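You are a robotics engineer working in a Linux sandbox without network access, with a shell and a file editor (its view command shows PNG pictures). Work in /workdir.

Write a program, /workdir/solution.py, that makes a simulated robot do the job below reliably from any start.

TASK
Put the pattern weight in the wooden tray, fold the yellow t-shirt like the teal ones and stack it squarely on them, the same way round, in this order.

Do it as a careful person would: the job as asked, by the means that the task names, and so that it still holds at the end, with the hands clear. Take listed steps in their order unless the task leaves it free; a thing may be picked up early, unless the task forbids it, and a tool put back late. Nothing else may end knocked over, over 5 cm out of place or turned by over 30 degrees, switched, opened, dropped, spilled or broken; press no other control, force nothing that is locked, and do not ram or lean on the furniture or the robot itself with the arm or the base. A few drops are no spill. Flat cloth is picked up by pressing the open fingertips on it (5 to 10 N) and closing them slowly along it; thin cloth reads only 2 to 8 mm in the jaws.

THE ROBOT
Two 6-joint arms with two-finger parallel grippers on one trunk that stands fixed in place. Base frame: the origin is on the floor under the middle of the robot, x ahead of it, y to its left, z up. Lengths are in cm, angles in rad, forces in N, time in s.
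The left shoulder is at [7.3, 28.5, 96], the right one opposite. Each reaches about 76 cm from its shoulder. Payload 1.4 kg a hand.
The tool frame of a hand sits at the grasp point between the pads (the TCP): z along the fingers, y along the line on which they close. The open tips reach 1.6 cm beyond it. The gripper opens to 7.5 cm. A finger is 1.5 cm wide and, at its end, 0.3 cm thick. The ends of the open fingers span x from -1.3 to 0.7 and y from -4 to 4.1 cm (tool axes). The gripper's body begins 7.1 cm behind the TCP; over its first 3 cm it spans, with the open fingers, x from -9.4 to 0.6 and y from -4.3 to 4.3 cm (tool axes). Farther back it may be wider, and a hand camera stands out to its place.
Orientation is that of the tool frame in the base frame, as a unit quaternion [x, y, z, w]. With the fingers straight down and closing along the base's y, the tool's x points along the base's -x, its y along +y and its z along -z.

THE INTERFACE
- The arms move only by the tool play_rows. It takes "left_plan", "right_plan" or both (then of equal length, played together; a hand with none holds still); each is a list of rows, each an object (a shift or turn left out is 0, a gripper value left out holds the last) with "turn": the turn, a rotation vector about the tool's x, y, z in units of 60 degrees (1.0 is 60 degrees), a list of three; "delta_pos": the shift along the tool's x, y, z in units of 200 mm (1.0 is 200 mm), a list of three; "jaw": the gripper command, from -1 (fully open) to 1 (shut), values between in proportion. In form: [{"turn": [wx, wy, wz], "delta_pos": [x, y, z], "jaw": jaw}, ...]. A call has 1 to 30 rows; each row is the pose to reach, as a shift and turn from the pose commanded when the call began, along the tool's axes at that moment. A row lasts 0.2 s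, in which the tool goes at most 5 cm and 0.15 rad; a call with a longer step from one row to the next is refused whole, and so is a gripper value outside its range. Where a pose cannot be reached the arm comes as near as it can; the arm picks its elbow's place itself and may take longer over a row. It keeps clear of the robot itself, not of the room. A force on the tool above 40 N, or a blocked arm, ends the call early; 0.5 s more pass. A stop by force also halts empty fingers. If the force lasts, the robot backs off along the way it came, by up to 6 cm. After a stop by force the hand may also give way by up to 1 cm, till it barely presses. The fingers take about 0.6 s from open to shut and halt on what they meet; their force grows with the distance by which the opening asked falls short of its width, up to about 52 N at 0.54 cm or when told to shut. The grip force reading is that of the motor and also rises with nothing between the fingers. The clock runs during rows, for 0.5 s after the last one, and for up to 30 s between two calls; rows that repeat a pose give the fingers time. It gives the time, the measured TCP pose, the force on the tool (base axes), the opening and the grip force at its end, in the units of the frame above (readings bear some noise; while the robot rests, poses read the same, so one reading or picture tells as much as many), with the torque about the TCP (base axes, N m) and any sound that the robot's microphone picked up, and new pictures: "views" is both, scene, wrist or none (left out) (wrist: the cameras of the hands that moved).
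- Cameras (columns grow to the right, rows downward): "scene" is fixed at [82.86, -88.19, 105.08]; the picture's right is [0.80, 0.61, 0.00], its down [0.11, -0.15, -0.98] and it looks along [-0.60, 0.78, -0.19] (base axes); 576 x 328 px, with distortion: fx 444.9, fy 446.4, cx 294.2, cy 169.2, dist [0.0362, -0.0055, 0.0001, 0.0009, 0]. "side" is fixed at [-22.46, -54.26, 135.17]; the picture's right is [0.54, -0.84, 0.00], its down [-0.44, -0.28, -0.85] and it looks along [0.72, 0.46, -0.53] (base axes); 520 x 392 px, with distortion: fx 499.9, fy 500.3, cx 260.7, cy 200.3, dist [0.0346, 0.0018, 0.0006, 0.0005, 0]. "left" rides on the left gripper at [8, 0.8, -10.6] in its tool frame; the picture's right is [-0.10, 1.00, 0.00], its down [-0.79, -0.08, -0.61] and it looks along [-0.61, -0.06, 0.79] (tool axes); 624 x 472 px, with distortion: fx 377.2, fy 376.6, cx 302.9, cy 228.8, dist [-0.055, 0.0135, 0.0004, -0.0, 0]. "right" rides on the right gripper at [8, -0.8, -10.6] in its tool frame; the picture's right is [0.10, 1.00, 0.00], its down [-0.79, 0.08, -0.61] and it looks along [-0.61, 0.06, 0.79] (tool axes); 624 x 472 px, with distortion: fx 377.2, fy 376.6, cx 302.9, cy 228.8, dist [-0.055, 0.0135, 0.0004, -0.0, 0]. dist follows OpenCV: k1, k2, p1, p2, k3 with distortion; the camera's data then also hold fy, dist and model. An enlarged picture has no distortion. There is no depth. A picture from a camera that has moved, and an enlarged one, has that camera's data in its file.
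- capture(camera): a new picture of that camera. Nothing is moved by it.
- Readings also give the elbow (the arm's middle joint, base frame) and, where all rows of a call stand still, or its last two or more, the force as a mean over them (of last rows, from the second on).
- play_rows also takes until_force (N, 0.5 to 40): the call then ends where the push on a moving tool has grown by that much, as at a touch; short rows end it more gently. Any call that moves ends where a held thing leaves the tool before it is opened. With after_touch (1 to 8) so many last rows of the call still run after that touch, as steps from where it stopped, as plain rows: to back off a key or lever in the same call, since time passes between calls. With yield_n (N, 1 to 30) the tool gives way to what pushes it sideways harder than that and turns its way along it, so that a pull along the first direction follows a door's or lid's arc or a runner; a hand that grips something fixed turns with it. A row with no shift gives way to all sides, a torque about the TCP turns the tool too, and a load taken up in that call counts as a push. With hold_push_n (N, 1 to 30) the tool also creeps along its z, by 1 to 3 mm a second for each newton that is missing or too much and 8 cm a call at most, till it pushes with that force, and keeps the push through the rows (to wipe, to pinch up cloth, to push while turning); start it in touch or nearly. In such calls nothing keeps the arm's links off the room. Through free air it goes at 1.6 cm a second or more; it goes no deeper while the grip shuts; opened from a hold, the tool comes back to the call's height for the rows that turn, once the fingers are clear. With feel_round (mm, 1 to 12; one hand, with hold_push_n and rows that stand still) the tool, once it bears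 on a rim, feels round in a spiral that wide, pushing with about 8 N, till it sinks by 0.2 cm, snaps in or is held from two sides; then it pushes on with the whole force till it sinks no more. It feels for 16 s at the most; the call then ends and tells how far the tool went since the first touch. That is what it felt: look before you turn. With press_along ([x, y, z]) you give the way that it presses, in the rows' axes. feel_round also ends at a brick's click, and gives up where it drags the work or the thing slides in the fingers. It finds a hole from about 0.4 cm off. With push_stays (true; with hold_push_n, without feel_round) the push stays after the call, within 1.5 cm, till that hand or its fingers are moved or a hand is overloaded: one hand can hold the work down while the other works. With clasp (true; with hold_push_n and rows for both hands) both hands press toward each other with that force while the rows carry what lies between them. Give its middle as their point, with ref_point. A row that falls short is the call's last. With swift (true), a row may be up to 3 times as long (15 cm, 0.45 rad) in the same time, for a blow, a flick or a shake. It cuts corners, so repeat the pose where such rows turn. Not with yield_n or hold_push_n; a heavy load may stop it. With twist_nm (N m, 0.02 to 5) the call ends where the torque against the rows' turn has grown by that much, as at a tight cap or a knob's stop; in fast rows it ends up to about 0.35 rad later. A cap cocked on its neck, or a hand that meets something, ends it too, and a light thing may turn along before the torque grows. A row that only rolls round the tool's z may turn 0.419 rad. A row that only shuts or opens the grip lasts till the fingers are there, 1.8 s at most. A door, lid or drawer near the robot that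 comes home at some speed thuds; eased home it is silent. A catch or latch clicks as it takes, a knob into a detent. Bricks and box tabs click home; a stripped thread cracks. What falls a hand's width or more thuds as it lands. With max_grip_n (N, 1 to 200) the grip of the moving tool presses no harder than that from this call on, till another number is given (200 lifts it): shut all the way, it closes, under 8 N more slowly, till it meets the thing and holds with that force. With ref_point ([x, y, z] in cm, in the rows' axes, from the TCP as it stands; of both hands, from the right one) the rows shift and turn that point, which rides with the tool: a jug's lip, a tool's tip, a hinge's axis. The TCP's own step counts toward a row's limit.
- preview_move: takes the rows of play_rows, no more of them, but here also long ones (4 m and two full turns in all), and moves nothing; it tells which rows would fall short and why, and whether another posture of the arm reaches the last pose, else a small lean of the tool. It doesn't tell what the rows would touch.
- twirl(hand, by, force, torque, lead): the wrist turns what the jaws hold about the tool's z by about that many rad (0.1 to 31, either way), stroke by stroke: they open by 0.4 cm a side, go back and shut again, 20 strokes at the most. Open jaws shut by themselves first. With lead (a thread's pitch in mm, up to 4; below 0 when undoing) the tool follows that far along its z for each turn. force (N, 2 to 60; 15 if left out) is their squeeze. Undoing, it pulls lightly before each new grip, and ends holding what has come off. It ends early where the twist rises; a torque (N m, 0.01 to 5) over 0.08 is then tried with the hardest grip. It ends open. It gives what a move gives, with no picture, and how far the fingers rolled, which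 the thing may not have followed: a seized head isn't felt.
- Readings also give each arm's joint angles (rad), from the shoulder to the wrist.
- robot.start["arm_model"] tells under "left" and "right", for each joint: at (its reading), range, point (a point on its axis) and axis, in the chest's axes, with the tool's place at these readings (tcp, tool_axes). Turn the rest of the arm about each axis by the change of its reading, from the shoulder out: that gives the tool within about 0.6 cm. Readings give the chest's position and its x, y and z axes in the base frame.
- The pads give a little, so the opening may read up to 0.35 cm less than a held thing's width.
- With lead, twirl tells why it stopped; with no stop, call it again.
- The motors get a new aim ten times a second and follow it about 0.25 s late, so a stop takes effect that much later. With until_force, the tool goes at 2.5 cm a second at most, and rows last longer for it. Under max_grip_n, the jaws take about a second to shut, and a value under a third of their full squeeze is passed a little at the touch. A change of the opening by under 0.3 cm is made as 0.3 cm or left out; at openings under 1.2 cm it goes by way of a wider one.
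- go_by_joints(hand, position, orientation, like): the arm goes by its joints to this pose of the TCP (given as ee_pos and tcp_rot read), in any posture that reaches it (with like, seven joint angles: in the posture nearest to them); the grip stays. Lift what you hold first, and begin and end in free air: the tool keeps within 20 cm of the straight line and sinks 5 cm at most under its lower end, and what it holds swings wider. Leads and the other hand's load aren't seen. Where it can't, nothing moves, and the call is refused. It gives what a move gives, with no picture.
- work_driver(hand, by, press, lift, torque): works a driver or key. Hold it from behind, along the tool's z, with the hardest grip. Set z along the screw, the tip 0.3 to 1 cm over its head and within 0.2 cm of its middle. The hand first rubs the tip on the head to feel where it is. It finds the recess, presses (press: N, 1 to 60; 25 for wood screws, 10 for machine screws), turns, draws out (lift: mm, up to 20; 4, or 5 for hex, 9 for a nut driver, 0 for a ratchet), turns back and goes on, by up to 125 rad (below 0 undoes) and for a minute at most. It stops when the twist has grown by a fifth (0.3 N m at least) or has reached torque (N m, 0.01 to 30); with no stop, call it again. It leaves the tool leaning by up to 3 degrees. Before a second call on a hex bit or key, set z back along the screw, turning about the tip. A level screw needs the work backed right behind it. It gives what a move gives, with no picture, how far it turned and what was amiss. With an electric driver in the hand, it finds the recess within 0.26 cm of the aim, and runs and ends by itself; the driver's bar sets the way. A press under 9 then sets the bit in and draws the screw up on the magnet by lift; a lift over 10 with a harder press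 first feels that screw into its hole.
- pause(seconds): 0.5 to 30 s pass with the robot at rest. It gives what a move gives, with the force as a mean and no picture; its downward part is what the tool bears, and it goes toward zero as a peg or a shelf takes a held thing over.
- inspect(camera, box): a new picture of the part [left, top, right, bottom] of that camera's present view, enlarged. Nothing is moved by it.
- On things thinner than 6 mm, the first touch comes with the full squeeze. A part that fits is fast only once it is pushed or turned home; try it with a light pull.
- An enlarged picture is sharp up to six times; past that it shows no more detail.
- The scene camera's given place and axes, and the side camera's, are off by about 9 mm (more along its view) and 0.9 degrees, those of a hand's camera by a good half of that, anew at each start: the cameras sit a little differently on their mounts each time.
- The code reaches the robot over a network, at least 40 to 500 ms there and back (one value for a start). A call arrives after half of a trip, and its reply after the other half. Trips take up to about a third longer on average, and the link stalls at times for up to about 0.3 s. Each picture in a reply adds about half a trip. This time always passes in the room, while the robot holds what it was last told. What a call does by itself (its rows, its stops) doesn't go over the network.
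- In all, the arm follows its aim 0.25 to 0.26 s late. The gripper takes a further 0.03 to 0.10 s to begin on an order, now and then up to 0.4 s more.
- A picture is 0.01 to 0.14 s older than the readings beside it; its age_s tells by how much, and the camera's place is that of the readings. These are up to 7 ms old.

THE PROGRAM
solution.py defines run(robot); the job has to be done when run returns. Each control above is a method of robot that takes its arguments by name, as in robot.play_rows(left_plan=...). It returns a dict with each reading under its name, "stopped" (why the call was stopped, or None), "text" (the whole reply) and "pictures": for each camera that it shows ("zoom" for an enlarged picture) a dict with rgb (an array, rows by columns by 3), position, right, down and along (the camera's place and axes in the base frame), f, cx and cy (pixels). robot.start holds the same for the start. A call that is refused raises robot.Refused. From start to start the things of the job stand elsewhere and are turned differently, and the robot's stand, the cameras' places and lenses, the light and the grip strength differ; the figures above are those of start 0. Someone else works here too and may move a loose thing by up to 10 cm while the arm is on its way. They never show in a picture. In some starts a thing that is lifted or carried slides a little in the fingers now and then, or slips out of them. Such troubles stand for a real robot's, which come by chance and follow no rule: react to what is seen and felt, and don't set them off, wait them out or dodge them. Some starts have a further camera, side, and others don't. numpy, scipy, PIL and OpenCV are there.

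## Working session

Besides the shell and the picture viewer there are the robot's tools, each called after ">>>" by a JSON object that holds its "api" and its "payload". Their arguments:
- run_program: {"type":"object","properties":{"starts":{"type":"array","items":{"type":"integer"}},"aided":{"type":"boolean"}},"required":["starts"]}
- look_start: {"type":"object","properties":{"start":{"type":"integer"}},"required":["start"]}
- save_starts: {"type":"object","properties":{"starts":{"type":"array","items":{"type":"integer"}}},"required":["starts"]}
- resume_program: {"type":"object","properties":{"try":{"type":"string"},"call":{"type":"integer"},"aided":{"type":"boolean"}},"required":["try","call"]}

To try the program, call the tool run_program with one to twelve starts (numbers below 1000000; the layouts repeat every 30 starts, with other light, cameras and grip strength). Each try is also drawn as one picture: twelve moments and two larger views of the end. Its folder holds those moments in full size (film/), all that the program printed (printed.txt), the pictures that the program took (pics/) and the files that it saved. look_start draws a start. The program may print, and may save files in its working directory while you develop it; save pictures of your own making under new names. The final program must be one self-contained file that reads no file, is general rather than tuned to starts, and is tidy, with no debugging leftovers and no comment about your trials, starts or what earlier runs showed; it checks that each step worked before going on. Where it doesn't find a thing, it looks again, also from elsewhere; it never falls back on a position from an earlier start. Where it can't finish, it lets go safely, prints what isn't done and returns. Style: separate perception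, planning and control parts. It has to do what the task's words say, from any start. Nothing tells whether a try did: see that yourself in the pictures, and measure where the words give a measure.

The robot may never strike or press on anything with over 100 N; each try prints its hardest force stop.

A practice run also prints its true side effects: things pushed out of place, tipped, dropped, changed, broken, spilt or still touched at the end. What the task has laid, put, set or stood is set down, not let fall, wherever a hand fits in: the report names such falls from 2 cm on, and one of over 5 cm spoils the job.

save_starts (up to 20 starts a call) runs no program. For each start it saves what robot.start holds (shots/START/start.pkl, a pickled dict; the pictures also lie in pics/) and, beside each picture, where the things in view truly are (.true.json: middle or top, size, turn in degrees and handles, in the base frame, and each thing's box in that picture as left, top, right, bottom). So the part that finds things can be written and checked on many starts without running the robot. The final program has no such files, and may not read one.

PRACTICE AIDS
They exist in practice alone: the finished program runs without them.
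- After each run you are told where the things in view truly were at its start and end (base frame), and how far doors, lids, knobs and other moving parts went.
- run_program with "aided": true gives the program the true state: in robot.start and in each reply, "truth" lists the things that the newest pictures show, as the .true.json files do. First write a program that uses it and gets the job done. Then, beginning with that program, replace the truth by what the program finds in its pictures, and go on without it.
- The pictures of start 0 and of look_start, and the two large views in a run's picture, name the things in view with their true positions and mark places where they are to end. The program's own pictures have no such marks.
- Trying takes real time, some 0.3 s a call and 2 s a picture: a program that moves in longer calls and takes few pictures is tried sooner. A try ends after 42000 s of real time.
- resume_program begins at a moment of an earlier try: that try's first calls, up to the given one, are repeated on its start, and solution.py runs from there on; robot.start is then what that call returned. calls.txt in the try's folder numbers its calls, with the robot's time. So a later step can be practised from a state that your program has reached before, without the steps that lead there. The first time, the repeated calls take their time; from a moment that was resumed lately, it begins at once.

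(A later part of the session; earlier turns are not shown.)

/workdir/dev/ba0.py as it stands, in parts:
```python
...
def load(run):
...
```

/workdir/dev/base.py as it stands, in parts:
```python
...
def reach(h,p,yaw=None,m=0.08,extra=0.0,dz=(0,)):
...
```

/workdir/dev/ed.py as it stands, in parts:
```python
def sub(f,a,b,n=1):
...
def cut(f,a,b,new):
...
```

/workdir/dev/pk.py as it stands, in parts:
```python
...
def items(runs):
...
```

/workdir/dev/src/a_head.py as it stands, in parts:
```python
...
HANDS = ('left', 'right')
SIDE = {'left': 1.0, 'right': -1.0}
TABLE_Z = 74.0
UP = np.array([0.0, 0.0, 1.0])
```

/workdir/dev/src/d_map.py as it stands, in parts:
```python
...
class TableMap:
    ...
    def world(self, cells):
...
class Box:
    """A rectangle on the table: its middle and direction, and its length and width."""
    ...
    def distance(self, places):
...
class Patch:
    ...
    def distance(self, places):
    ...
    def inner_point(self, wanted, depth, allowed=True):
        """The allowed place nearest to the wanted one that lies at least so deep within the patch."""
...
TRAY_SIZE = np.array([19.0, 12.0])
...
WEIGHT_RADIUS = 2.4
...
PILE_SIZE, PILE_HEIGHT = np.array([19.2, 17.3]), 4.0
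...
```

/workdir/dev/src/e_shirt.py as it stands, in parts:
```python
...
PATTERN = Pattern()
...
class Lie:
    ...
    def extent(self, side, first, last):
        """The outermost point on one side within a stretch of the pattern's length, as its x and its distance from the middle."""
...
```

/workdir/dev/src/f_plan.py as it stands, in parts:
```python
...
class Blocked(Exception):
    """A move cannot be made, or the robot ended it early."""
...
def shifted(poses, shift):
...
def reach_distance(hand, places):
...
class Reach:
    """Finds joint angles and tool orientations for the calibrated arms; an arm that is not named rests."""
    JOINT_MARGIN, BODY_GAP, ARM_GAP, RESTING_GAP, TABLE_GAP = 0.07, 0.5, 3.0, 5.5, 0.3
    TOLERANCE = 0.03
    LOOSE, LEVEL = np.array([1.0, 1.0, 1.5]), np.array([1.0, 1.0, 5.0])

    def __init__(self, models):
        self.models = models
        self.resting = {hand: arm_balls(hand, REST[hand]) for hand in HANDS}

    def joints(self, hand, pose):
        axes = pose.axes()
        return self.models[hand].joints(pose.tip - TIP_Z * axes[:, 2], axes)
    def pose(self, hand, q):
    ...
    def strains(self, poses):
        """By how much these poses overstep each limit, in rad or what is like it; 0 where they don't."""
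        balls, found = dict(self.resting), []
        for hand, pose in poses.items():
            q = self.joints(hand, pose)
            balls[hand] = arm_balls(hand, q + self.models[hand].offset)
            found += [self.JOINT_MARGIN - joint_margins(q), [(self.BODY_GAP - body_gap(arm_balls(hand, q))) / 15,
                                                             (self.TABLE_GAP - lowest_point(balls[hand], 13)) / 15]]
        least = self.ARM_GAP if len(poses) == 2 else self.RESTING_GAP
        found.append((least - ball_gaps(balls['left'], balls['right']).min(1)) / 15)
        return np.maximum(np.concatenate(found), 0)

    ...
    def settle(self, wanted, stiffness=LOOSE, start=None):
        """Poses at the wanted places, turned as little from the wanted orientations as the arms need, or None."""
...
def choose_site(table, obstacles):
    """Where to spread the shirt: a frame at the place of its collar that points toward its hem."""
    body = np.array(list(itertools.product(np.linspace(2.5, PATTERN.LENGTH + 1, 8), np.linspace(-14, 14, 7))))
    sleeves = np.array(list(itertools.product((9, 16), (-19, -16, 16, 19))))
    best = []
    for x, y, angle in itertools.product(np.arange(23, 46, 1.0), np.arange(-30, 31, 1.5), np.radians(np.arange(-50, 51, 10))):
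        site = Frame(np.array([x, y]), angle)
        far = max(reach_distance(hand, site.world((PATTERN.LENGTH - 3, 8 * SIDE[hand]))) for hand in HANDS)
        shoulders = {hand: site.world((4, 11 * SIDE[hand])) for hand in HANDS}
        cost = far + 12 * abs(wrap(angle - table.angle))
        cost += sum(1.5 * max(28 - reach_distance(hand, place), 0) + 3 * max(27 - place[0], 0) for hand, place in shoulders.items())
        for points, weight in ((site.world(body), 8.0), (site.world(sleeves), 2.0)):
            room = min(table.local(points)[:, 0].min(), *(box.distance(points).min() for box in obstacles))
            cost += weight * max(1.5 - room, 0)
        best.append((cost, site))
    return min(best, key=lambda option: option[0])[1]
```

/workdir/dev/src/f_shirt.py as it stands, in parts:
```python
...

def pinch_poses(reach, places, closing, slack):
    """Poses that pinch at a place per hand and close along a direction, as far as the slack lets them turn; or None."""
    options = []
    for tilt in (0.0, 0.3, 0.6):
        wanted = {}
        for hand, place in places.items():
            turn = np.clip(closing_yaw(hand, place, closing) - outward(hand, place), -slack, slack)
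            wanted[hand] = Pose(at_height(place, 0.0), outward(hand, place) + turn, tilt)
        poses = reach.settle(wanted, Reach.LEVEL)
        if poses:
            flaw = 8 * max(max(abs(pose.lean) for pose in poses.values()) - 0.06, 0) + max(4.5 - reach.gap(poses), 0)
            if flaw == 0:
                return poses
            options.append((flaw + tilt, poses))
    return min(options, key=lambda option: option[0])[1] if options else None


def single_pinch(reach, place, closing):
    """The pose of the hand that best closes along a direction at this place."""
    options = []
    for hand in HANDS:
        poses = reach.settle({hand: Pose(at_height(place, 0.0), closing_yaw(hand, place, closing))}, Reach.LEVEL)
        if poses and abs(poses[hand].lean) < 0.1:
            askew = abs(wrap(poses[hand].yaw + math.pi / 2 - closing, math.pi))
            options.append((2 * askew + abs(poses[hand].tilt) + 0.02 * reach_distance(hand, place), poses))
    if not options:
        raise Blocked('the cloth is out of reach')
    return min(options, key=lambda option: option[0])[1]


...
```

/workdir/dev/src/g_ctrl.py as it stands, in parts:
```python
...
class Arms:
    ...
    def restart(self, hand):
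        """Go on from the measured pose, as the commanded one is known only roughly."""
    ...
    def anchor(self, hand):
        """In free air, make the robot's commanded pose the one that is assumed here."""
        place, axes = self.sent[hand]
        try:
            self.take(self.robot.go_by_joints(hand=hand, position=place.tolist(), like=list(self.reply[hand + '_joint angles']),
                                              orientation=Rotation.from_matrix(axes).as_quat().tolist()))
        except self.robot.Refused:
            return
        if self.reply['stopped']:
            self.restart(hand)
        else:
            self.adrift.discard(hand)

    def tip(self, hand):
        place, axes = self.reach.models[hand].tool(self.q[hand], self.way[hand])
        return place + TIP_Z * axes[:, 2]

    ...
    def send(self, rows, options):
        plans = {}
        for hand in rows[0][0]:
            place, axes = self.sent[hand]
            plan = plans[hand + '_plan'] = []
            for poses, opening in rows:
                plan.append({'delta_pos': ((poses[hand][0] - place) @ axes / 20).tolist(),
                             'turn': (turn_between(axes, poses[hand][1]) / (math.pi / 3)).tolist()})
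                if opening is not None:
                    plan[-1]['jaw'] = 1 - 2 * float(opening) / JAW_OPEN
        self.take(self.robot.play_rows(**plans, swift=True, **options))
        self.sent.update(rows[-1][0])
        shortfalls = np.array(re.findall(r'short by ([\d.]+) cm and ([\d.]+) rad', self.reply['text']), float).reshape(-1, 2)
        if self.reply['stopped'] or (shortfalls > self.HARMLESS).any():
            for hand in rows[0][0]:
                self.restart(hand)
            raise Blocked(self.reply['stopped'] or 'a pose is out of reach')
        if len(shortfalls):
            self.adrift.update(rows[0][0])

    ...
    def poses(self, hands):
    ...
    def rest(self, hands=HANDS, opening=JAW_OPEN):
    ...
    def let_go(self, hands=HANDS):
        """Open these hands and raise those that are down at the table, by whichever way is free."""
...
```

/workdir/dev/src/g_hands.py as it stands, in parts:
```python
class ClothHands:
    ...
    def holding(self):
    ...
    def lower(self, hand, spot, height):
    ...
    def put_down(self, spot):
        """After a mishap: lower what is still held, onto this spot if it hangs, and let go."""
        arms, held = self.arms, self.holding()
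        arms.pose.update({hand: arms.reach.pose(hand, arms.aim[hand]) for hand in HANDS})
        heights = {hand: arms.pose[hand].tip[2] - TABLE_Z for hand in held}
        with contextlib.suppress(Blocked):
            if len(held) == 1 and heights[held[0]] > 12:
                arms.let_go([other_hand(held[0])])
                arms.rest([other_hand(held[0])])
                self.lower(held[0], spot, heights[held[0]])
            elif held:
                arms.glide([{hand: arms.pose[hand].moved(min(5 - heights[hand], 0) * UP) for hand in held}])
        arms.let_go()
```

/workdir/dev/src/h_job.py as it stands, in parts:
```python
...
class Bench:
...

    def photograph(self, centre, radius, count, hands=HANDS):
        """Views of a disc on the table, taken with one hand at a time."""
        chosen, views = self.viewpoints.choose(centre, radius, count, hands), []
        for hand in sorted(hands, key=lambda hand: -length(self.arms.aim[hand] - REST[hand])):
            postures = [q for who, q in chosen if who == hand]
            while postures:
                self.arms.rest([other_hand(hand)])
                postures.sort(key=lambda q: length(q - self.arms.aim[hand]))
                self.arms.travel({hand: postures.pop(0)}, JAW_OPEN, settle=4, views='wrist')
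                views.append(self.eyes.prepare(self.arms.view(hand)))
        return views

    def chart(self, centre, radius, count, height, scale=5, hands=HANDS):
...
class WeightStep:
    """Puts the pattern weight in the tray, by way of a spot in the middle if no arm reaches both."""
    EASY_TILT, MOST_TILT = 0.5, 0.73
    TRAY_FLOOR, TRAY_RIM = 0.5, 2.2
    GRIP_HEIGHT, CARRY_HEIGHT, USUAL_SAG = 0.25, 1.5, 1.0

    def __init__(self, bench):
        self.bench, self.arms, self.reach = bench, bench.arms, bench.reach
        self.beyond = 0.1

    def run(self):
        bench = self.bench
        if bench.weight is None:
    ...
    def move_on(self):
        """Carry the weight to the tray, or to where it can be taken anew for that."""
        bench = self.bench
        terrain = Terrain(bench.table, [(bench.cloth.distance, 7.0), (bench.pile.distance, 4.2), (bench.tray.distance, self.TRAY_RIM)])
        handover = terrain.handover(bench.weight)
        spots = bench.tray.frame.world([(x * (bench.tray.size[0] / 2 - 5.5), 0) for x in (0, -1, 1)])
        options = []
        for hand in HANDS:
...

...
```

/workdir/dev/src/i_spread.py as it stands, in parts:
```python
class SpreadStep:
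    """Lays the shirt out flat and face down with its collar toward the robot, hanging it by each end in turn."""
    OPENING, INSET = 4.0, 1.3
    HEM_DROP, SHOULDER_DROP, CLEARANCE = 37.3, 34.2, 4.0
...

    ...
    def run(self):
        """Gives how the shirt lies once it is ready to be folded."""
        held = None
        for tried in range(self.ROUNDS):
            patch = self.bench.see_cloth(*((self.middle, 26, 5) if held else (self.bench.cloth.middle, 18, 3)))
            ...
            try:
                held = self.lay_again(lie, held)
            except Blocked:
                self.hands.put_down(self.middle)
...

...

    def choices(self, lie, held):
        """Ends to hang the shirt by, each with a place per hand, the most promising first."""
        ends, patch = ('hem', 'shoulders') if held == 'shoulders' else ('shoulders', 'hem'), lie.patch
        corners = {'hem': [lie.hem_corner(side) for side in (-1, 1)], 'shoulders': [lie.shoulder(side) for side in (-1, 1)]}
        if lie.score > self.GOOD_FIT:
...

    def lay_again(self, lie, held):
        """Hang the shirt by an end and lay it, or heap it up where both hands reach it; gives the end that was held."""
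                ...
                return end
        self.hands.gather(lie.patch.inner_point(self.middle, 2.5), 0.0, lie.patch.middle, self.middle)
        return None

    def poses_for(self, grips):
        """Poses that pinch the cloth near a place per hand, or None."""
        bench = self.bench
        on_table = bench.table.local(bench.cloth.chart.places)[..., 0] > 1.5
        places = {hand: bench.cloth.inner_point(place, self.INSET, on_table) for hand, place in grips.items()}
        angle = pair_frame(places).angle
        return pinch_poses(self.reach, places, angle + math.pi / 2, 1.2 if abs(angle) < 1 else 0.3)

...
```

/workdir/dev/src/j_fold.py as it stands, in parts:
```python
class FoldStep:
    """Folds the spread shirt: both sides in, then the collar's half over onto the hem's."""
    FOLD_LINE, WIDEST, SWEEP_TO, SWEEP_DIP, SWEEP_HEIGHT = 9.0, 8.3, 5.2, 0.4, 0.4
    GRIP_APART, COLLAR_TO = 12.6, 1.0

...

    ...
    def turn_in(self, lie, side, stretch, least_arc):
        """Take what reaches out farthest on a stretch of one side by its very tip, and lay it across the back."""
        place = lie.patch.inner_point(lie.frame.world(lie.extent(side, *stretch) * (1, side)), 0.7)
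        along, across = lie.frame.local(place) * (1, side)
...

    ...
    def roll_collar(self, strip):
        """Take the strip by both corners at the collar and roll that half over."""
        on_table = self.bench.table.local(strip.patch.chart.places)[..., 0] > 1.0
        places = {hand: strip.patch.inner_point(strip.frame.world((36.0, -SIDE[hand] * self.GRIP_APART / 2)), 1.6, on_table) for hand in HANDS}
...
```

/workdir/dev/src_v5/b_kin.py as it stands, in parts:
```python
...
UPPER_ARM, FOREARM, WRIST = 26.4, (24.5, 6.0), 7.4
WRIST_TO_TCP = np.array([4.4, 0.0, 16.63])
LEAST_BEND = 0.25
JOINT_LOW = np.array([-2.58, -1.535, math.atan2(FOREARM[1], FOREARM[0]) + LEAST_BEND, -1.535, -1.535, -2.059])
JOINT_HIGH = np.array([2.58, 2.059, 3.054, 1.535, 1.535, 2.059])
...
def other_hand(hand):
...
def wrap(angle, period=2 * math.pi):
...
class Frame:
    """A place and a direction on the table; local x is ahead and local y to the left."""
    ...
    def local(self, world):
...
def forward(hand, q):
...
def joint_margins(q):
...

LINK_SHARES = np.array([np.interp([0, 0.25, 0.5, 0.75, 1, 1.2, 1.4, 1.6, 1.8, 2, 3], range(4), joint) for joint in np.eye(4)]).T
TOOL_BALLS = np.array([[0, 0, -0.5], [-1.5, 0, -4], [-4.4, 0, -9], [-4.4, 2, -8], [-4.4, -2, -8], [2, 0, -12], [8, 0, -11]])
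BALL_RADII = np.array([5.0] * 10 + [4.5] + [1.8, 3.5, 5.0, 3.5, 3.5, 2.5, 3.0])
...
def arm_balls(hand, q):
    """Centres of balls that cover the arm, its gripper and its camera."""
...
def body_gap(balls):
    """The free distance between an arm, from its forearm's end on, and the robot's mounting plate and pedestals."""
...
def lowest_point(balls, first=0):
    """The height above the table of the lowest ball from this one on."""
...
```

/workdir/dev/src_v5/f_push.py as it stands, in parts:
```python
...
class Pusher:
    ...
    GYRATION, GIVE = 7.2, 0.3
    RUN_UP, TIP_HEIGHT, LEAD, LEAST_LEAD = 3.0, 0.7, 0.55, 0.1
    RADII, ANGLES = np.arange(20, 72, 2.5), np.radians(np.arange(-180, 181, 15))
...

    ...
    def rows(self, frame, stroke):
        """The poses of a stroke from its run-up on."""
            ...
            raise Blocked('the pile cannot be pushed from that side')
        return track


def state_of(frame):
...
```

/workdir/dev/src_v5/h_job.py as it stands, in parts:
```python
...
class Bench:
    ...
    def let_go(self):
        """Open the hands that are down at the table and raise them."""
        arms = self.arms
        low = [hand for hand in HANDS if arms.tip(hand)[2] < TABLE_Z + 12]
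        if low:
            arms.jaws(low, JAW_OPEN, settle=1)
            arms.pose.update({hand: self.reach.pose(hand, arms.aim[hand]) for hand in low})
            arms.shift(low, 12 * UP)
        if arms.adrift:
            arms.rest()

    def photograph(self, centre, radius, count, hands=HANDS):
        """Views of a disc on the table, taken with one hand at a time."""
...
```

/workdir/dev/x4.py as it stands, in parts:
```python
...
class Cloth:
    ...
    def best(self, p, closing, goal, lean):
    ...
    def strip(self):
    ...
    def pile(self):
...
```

View /workdir/tmp/m.png

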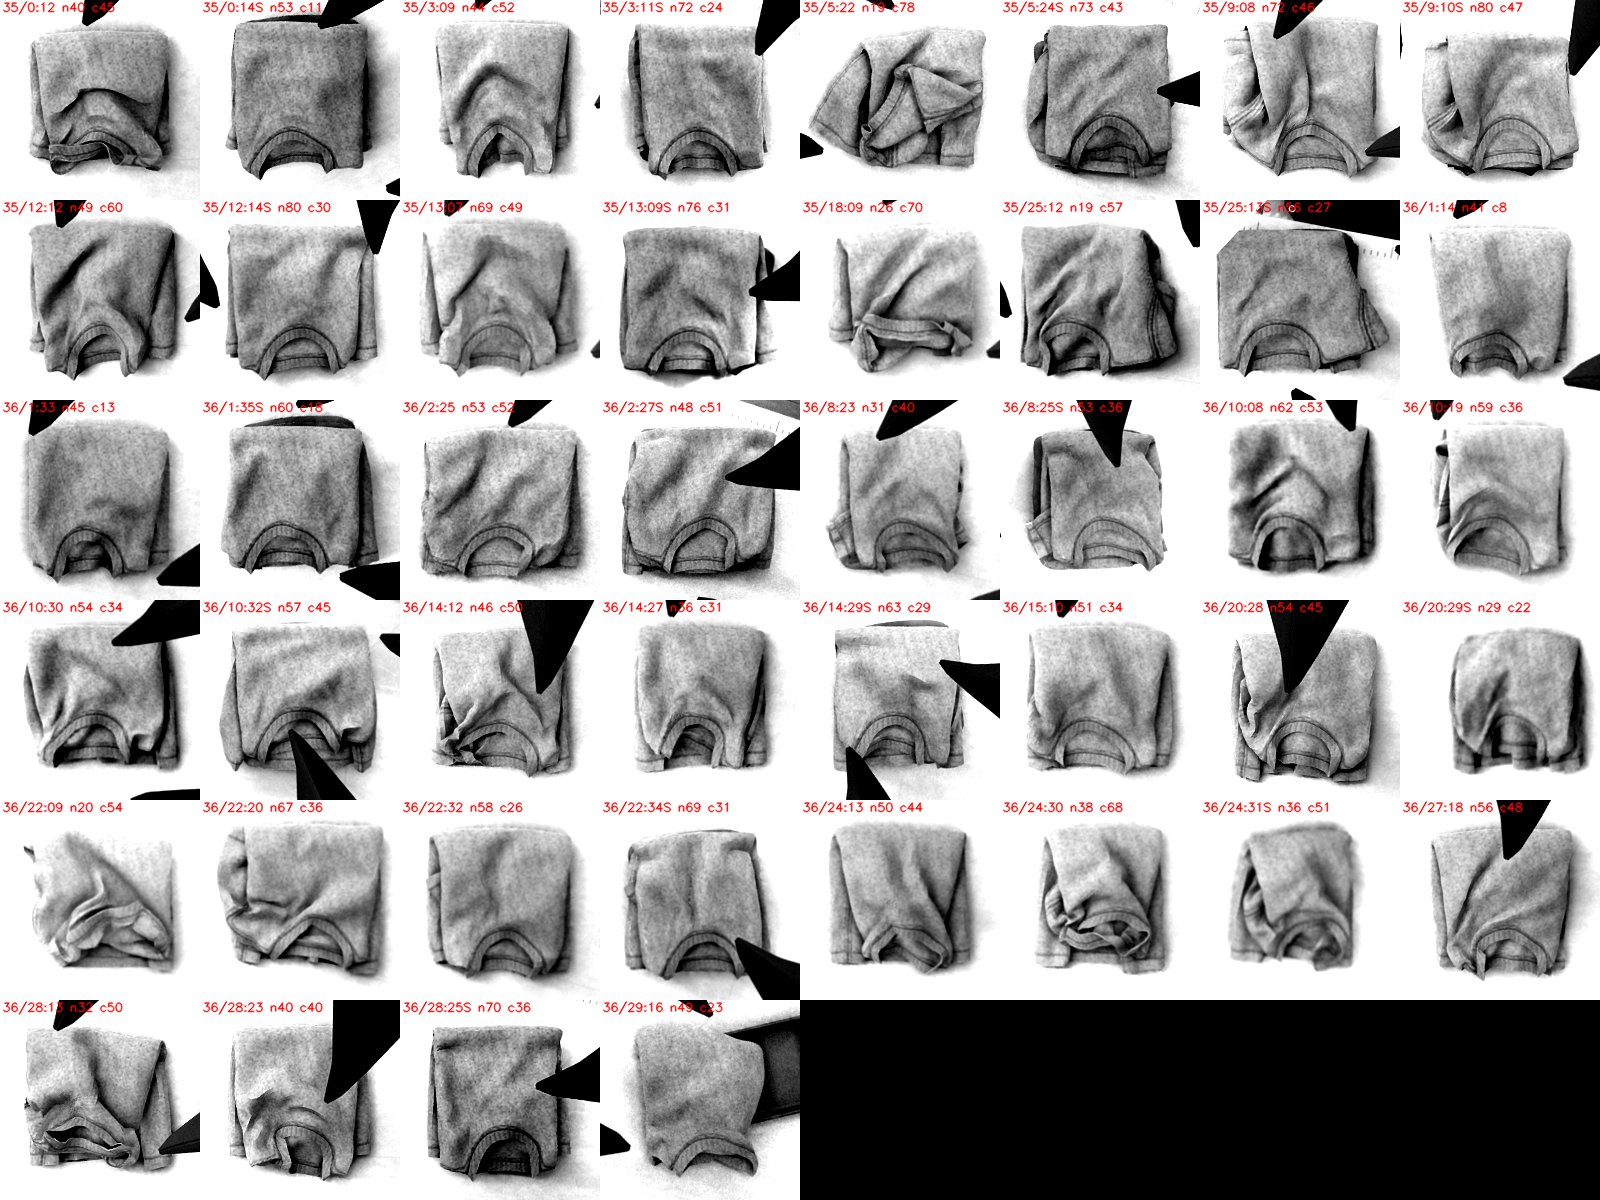

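```bash
cd /workdir/dev; cp -r src src_v6; cat ed.py; sed -n 108,125p src/b_kin.py; python3 - <<'E'
from ed import *
# kinematics
sub('b_kin.py','''LEAST_BEND = 0.25
JOINT_LOW = np.array([-2.58, -1.535, math.atan2(FOREARM[1], FOREARM[0]) + LEAST_BEND,''','''STRAIGHT_ELBOW, LEAST_BEND = math.atan2(FOREARM[1], FOREARM[0]), 0.25
JOINT_LOW = np.array([-2.58, -1.535, STRAIGHT_ELBOW + LEAST_BEND,''')
sub('b_kin.py','''LINK_SHARES =''','''def as_read(hand, q):
    side = SIDE[hand]
    return [float(angle) for angle in (-side * q[0], q[1], 0, q[2], q[3], side * q[4] + math.pi / 2, -side * q[5])]


LINK_SHARES =''')
open('src/b_kin.py','a').write('''

def box_gap(balls, box, height):
    """The free distance between a gripper's body or camera and something that stands on the table."""
    beside, above = box.distance(balls[13:, :2]), balls[13:, 2] - TABLE_Z - height
    return float((np.hypot(np.maximum(beside, 0), np.maximum(above, 0)) - BALL_RADII[13:]).min())
''')
sub('f_plan.py','''    TOLERANCE = 0.03
''','''    TOLERANCE, RAISED_BEND = 0.03, 0.25
''')
sub('f_plan.py','''        self.models = models
''','''        self.models, self.obstacles = models, []
''')
cut('f_plan.py','''            found += [self.JOINT_MARGIN - joint_margins(q), [''','''        least = self.ARM_GAP''','''            bend = self.RAISED_BEND * min(max(pose.tip[2] - TABLE_Z - 14, 0) / 8, 1)
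            below = min([lowest_point(balls[hand], 13)] + [box_gap(balls[hand], *obstacle) for obstacle in self.obstacles])
            found += [self.JOINT_MARGIN - joint_margins(q) + (0, 0, bend, 0, 0, 0),
                      [(self.BODY_GAP - body_gap(arm_balls(hand, q))) / 15, (self.TABLE_GAP - below) / 15]]
''')
E
grep -n "least = self.ARM_GAP" -B6 -A2 src/f_plan.py
```

```text
def sub(f,a,b,n=1):
    f=f if '/' in f or f in('harness.py','y2.py') else 'src/'+f
    s=open(f).read(); assert a in s,(f,a); open(f,'w').write(s.replace(a,b,n))
def cut(f,a,b,new):
    f=f if '/' in f or f in('harness.py','y2.py') else 'src/'+f
    s=open(f).read(); i=s.index(a); j=s.index(b,i+1) if b else len(s); open(f,'w').write(s[:i]+new+s[j:])


def inverse(hand, place, axes):
    """Joint angles for a tool pose; where it is too far away, the elbow's lies beyond its limit."""
    wrist = place - axes @ WRIST_TO_TCP - SHOULDER[hand]
    azimuth = bearing(wrist)
    hand_turn = rot_z(-azimuth) @ axes @ TOOL_AT_ZERO.T
    pitch = math.atan2(-hand_turn[2, 0], hand_turn[0, 0])
    out = math.hypot(wrist[0], wrist[1]) - 2.0 - WRIST * math.cos(pitch)
    up = wrist[2] + WRIST * math.sin(pitch)
    forearm = math.hypot(*FOREARM)
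    cosine = (out * out + up * up - UPPER_ARM ** 2 - forearm ** 2) / (2 * UPPER_ARM * forearm)
    bend = math.acos(min(max(cosine, -1.0), math.cos(LEAST_BEND)))
    lift = math.atan2(out, up) - math.atan2(forearm * math.sin(bend), UPPER_ARM + forearm * math.cos(bend))
    elbow = bend + bearing(FOREARM)
    return np.array([azimuth, lift, elbow - 3 * max(cosine - math.cos(LEAST_BEND), 0), pitch - lift - elbow + math.pi / 2,
                     math.asin(min(1.0, max(-1.0, hand_turn[1, 0]))),
                     math.atan2(-hand_turn[1, 2], hand_turn[1, 1])])
103-            q = self.joints(hand, pose)
104-            balls[hand] = arm_balls(hand, q + self.models[hand].offset)
105-            bend = self.RAISED_BEND * min(max(pose.tip[2] - TABLE_Z - 14, 0) / 8, 1)
106-            below = min([lowest_point(balls[hand], 13)] + [box_gap(balls[hand], *obstacle) for obstacle in self.obstacles])
107-            found += [self.JOINT_MARGIN - joint_margins(q) + (0, 0, bend, 0, 0, 0),
108-                      [(self.BODY_GAP - body_gap(arm_balls(hand, q))) / 15, (self.TABLE_GAP - below) / 15]]
109:        least = self.ARM_GAP if len(poses) == 2 else self.RESTING_GAP
110-        found.append((least - ball_gaps(balls['left'], balls['right']).min(1)) / 15)
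111-        return np.maximum(np.concatenate(found), 0)
```

```bash
cd /workdir/dev; python3 - <<'E'
from ed import *
sub('g_ctrl.py',"like=list(self.reply[hand + '_joint angles']),","like=as_read(hand, self.aim[hand]),")
sub('g_ctrl.py','''    def tip(self, hand):''','''    def unlock(self, hand):
        """Bring back an elbow that has swung through its straight position."""
        self.aim[hand] = self.q[hand] + (JOINT_LOW[2] + 0.3 - self.q[hand][2]) * np.array([0, -0.6, 1, -0.4, 0, 0])
        self.sent[hand] = forward(hand, self.aim[hand])
        self.anchor(hand)

    def tip(self, hand):''')
cut('g_ctrl.py','''        shortfalls = np.array''','''        if len(shortfalls):''','''        stopped = self.reply['stopped']
        shortfalls = np.array(re.findall(r'short by ([\\d.]+) cm and ([\\d.]+) rad', self.reply['text']), float).reshape(-1, 2)
        for hand in [hand for hand in rows[0][0] if self.q[hand][2] < STRAIGHT_ELBOW]:
            self.unlock(hand)
        if stopped or (shortfalls > self.HARMLESS).any():
            for hand in rows[0][0]:
                self.restart(hand)
            raise Blocked(stopped or 'a pose is out of reach')
''')
cut('g_hands.py','''        arms, held = self.arms, self.holding()
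        arms.pose.update''',None,'''        arms = self.arms
        hanging = [hand for hand in self.holding() if arms.tip(hand)[2] > TABLE_Z + 8]
        if hanging:
            hand = min(hanging, key=lambda hand: reach_distance(hand, spot))
            with contextlib.suppress(Blocked):
                arms.let_go([other_hand(hand)])
                arms.rest([other_hand(hand)])
                self.lower(hand, spot, min(arms.tip(hand)[2] - TABLE_Z, 30.0))
        arms.let_go()
''')
sub('f_shirt.py','''def pinch_poses(reach, places, closing, slack):''','''def workable(reach, poses):
    """Whether the hands can press on the table in these poses and rise from there."""
    return bool(poses) and all(reach.settle(shifted(poses, height * UP), Reach.LEVEL, poses) for height in (-1.2, 10))


def pinch_poses(reach, places, closing, slack):''')
sub('f_shirt.py','''        if poses:
            flaw =''','''        if workable(reach, poses):
            flaw =''')
sub('f_shirt.py','''        if poses and abs(poses[hand].lean) < 0.1:''','''        if workable(reach, poses) and abs(poses[hand].lean) < 0.1:''')
sub('h_job.py','''    def photograph(self''','''    def keep_clear(self, of_pile):
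        """Have the grippers' bodies and cameras kept off the tray with its weight, and perhaps off the pile."""
        weight = Box(Frame(self.weight, 0.0), np.full(2, 2 * WEIGHT_RADIUS))
        self.reach.obstacles = [(self.tray, TRAY_RIM), (weight, TRAY_FLOOR + WEIGHT_HEIGHT)] + [(self.pile, PILE_HEIGHT)] * of_pile

    def grip_place(self, wanted, depth, room):
        """The nearest place so deep within the cloth that is on the table, with so much room from the tray and the pile."""
        places = self.cloth.chart.places
        free = (self.table.local(places)[..., 0] > 1.2) & (np.minimum(self.tray.distance(places), self.pile.distance(places)) > room)
        return self.cloth.inner_point(wanted, depth, free)

    def photograph(self''')
sub('h_job.py','''    TRAY_FLOOR, TRAY_RIM = 0.5, 2.2
''','')
sub('h_job.py','self.TRAY_','TRAY_',9)
E
grep -n "WEIGHT_RADIUS *[,=].*=\|^WEIGHT_RADIUS\|^TRAY_" src/d_map.py
```

```text
217:TRAY_SIZE = np.array([19.0, 12.0])
235:WEIGHT_RADIUS = 2.4
```

```bash
cd /workdir/dev; python3 - <<'E'
from ed import *
sub('d_map.py','TRAY_SIZE = np.array([19.0, 12.0])','TRAY_SIZE, TRAY_FLOOR, TRAY_RIM = np.array([19.0, 12.0]), 0.5, 2.2')
sub('d_map.py','WEIGHT_RADIUS = 2.4','WEIGHT_RADIUS, WEIGHT_HEIGHT = 2.4, 3.6')
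sub('i_spread.py','''        held = None
        for tried''','''        held, mishaps = None, 0
        for tried''')
sub('i_spread.py','''                held = self.lay_again(lie, held)
''','''                held, mishaps = self.lay_again(lie, held, mishaps // 2), 0
''')
sub('i_spread.py','''                held = None
        raise''','''                held, mishaps = None, mishaps + 1
        raise''')
sub('i_spread.py','''lie, held):
        """Hang the shirt by an end and lay it, or heap it up where both hands reach it; gives the end that was held."""
        for end, grips in self.choices(lie, held):''','''lie, held, skipped):
        """Hang the shirt by an end and lay it, or heap it up where both hands reach it; gives the end that was held."""
        for end, grips in itertools.islice(self.choices(lie, held), 2 * skipped, None):''')
sub('i_spread.py','lie.patch.inner_point(self.middle, 2.5)','self.bench.grip_place(self.middle, 2.5, self.ROOM)')
cut('i_spread.py','''        bench = self.bench
        on_table''','''        angle = pair''','''        places = {hand: self.bench.grip_place(place, self.INSET, self.ROOM) for hand, place in grips.items()}
''')
sub('i_spread.py','OPENING, INSET = 4.0, 1.3','OPENING, INSET, ROOM = 4.0, 1.3, 3.7')
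sub('j_fold.py','lie.patch.inner_point(lie.frame.world(lie.extent(side, *stretch) * (1, side)), 0.7)','self.bench.grip_place(lie.frame.world(lie.extent(side, *stretch) * (1, side)), 0.7, 2.6)')
cut('j_fold.py','''        on_table = self''','''        corners =''','''        places = {hand: self.bench.grip_place(strip.frame.world((36.0, -SIDE[hand] * self.GRIP_APART / 2)), 1.6, 2.6) for hand in HANDS}
''')
sub('j_fold.py','= 9.0, 8.3, 5.2, 0.4, 0.4','= 9.3, 8.3, 5.2, -0.2, 0.4')
sub('f_push.py','3.0, 0.7, 0.55, 0.1','3.0, 0.95, 0.55, 0.1')
sub('f_push.py','''        return track

''','''        return [shifted(poses, 0.7 * abs(poses[hand].tilt) * UP) for poses in track]

''')
E
cat > t26.py <<'E'
# sites for all layouts from truth
from lib import *
def scene(k):
    T={}
    for f in _g.glob(f'/workdir/shots/{k}/pics/*.true.json'):
        J=json.load(open(f))
        for t in (J if isinstance(J,list) else J['things']):
            if 'centre' in t: T[t['name']]=t
    return T
import glob as _g
def things(k):
    T=scene(k);tr=T['wooden tray'];a={4:45,23:45,17:-45}.get(k,0);a=math.radians(a)+wrap(math.radians(tr['yaw']-a),math.pi/2)
    tray=Box(Frame(np.array(tr['centre'][:2]),a),TRAY_SIZE);table=Frame(tray.frame.world((-22,0)),a)
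    p=[t for n,t in T.items() if 'teal' in n][0];pile=Box(Frame(np.array(p['centre'][:2]),math.radians(p['yaw']+90)),PILE_SIZE)
    return table,tray,pile
if __name__=='__main__':
  for k in map(int,sys.argv[1:]):
    try: table,tray,pile=things(k)
    except Exception as e: print(k,'n/a',e);continue
    t=time.time();s=choose_site(table,[tray,pile]);far=max(reach_distance(h,s.world((35.5,8*SIDE[h]))) for h in HANDS)
    print(k,'table %.0f'%math.degrees(table.angle),'tray',tray.frame.origin,'pile',pile.frame.origin,round(math.degrees(pile.frame.angle)),'site',s.origin,round(math.degrees(s.angle)),'far %.0f t%.1f'%(far,time.time()-t))
E
python3 t26.py $(seq 0 29)
```

```text
0 table 0 tray [50.  12.5] pile [ 55.9 -61.5] -29 site [ 30.  -16.5] 10 far 66 t1.8
1 n/a list index out of range
2 table 0 tray [45.  17.5] pile [ 41.9 -47.9] 17 site [ 27. -12.] 10 far 61 t1.8
3 table 0 tray [45.  17.5] pile [ 42.9 -50.9] 31 site [ 27. -12.] 10 far 61 t1.8
4 n/a list index out of range
5 table 0 tray [55.  22.5] pile [ 53.7 -52.1] 26 site [32.  -4.5] 0 far 67 t1.8
6 table 0 tray [50.  32.5] pile [ 51.4 -36.5] -39 site [27.  0.] 0 far 61 t1.8
7 table 0 tray [35.  27.5] pile [ 37.2 -48.8] 34 site [23.  0.] 0 far 57 t1.8
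8 table 0 tray [45.  12.5] pile [ 56.4 -56.7] -9 site [ 27. -21.] 20 far 60 t1.8
9 table 0 tray [35.  17.5] pile [ 40.8 -58.7] 23 site [ 27. -12.] 10 far 61 t1.8
10 table 0 tray [35.  27.5] pile [ 38.1 -43.8] 14 site [23.  0.] 0 far 57 t1.8
11 table 0 tray [50.  22.5] pile [ 50.2 -43.4] -4 site [27.  -4.5] 0 far 62 t1.8
12 table 0 tray [45.  17.5] pile [ 51.2 -43.7] 34 site [ 27. -12.] 10 far 61 t1.8
13 table 0 tray [55.  17.5] pile [ 54.2 -43. ] 22 site [32. -9.] 0 far 69 t1.8
14 table 0 tray [50.  22.5] pile [ 49.1 -44.3] 27 site [27.  -4.5] 0 far 62 t1.3
15 table 0 tray [45.  22.5] pile [ 46.2 -52.5] 28 site [26.  -4.5] 0 far 62 t1.8
16 n/a list index out of range
17 table -45 tray [65.4  1.8] pile [ 27.6 -53.7] -9 site [33.  -1.5] -50 far 77 t1.5
18 n/a list index out of range
19 table 0 tray [40.  22.5] pile [ 50.  -49.5] 2 site [26.  -4.5] 0 far 62 t1.2
20 table 0 tray [35.  17.5] pile [ 42.5 -55.1] -13 site [ 27. -12.] 10 far 61 t1.1
21 table 0 tray [45.  27.5] pile [ 47.7 -47.8] -7 site [23.  0.] 0 far 57 t1.2
22 table 0 tray [45.  17.5] pile [ 48.7 -56. ] 36 site [ 27. -12.] 10 far 61 t1.2
23 n/a list index out of range
24 table 0 tray [40.  22.5] pile [ 46.2 -50.2] 20 site [26.  -4.5] 0 far 62 t1.1
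25 n/a list index out of range
26 table 0 tray [50.  22.5] pile [ 54.7 -51.6] 10 site [27.  -4.5] 0 far 62 t1.1
27 table 0 tray [55.  37.5] pile [ 57.2 -31.6] -28 site [32.  0.] 0 far 65 t1.3
28 table 0 tray [50.  12.5] pile [ 48.2 -56.7] 9 site [ 30.  -16.5] 10 far 66 t1.2
29 table 0 tray [50.  17.5] pile [ 44.1 -54.6] 10 site [28. -9.] 0 far 65 t1.2
```

```bash
cd /workdir/dev; python3 - <<'E'
from ed import *
cut('f_plan.py','''    best = []
    for x, y, angle''',None,'''    best = []
    for x, y, angle in itertools.product(np.arange(23, 40, 1.0), np.arange(-39, 40, 1.5), np.radians(np.arange(-50, 51, 10))):
        site = Frame(np.array([x, y]), angle)
        far = max(reach_distance(hand, site.world((PATTERN.LENGTH - 3, 8 * SIDE[hand]))) for hand in HANDS)
        if far > 75:
            continue
        shoulders = {hand: site.world((4, 11 * SIDE[hand])) for hand in HANDS}
        cost = far + 12 * abs(angle)
        cost += sum(1.5 * max(28 - reach_distance(hand, place), 0) + 3 * max(27 - place[0], 0) for hand, place in shoulders.items())
        for points, weight in ((site.world(body), 8.0), (site.world(sleeves), 2.0)):
            room = min(table.local(points)[:, 0].min(), *(box.distance(points).min() for box in obstacles))
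            cost += weight * max(1.5 - room, 0)
        best.append((cost, site))
    return min(best, key=lambda option: option[0])[1]
''')
sub('./t26.py','''    return T
''','''    if not any('teal' in n for n in T):
        for f in _g.glob(f'/workdir/runs/0*_start{k}/ch01*.pkl')[-1:]: T=pickle.load(open(f,'rb'))['truth']
    if not any('teal' in n for n in T):
        import c4;T=c4.load(f'../runs/007_start{k}')[1]
    return T
''')
E
python3 t26.py 1 4 16 17 18 23 25 0 13
```

```text
1 table 0 tray [45.  17.5] pile [ 58. -58.] -14 site [ 27. -12.] 10 far 61 t1.0
4 table 45 tray [15.9 47.7] pile [68.5  2.5] 78 site [30.  37.5] -40 far 60 t0.9
16 table 0 tray [50.  27.5] pile [ 53.1 -48.3] 35 site [27.  0.] 0 far 61 t0.7
17 table -45 tray [65.4  1.8] pile [ 27.6 -53.7] -9 site [ 31. -33.] 40 far 59 t0.7
18 table 0 tray [50.  12.5] pile [ 59.  -63.9] -22 site [ 30.  -16.5] 10 far 66 t0.7
23 table 45 tray [15.9 47.7] pile [70.8  1.3] 47 site [31. 33.] -40 far 59 t0.7
25 table 0 tray [45.  22.5] pile [36.4 -7.3] 13 site [ 27. -39.] 20 far 71 t0.7
0 table 0 tray [50.  12.5] pile [ 55.9 -61.5] -29 site [ 30.  -16.5] 10 far 66 t0.7
13 table 0 tray [55.  17.5] pile [ 54.2 -43. ] 22 site [32. -9.] 0 far 69 t0.7
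```

```bash
cd /workdir/dev; grep -n "LIFT" src_v*/*.py x?.py y?.py l?.py lab?.py 2>/dev/null | grep "=" | cut -c1-200 | head; ls ../runs | cut -d_ -f1 | uniq -c | tr '\n' ' '; ls src_v1 src_v2; ls /workdir/*.md /workdir/dev/*.md /workdir/*.txt 2>/dev/null
```

```text
src_v4/k_stack.py:5:    GAP, GRIP_APART, GRIP_INSET, LIFT = 1.7, 13.2, 2.0, 9.0
src_v4/k_stack.py:74:                          at(pile, end + 2, self.LIFT - 1), at(pile, end, PILE_HEIGHT + 0.8)], 10, settle=1)
src_v5/k_stack.py:67:    GAP, GRIP_APART, GRIP_INSET, LIFT = 1.7, 13.2, 1.3, 13.0
src_v5/k_stack.py:97:                          at(pile, -2, self.LIFT - 1), at(pile, grip + 1.5, PILE_HEIGHT + 4), at(pile, grip, PILE_HEIGHT + 0.8)], 10, settle=1)
src_v6/k_stack.py:78:    GAP, GRIP_APART, GRIP_INSET, LIFT, SPRING = 1.7, 12.6, 1.3, 13.0, 0.6
src_v6/k_stack.py:132:                          at(pile, -2, self.LIFT - 1), at(pile, end + 1.5, PILE_HEIGHT + 4), at(pile, end, PILE_HEIGHT + 0.8)], 10, settle=1)
      1 004       3 005       6 006      12 007      12 008       1 009       1 010       1 011       1 012       1 013      12 014      12 015       8 016      12 017       1 018       1 019       1 020       1 021       1 022       1 023       1 024       1 025      12 026       6 027      12 028       1 029       1 030       1 031       1 032       1 033       1 034      12 035      12 036 src_v1:
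a_head.py
b_kin.py
c_calib.py
d_map.py
e_shirt.py
f_plan.py
g_ctrl.py
h_job.py

src_v2:
a_head.py
b_kin.py
c_calib.py
d_map.py
e_shirt.py
f_plan.py
f_push.py
g_ctrl.py
h_job.py
i_shirt.py
```

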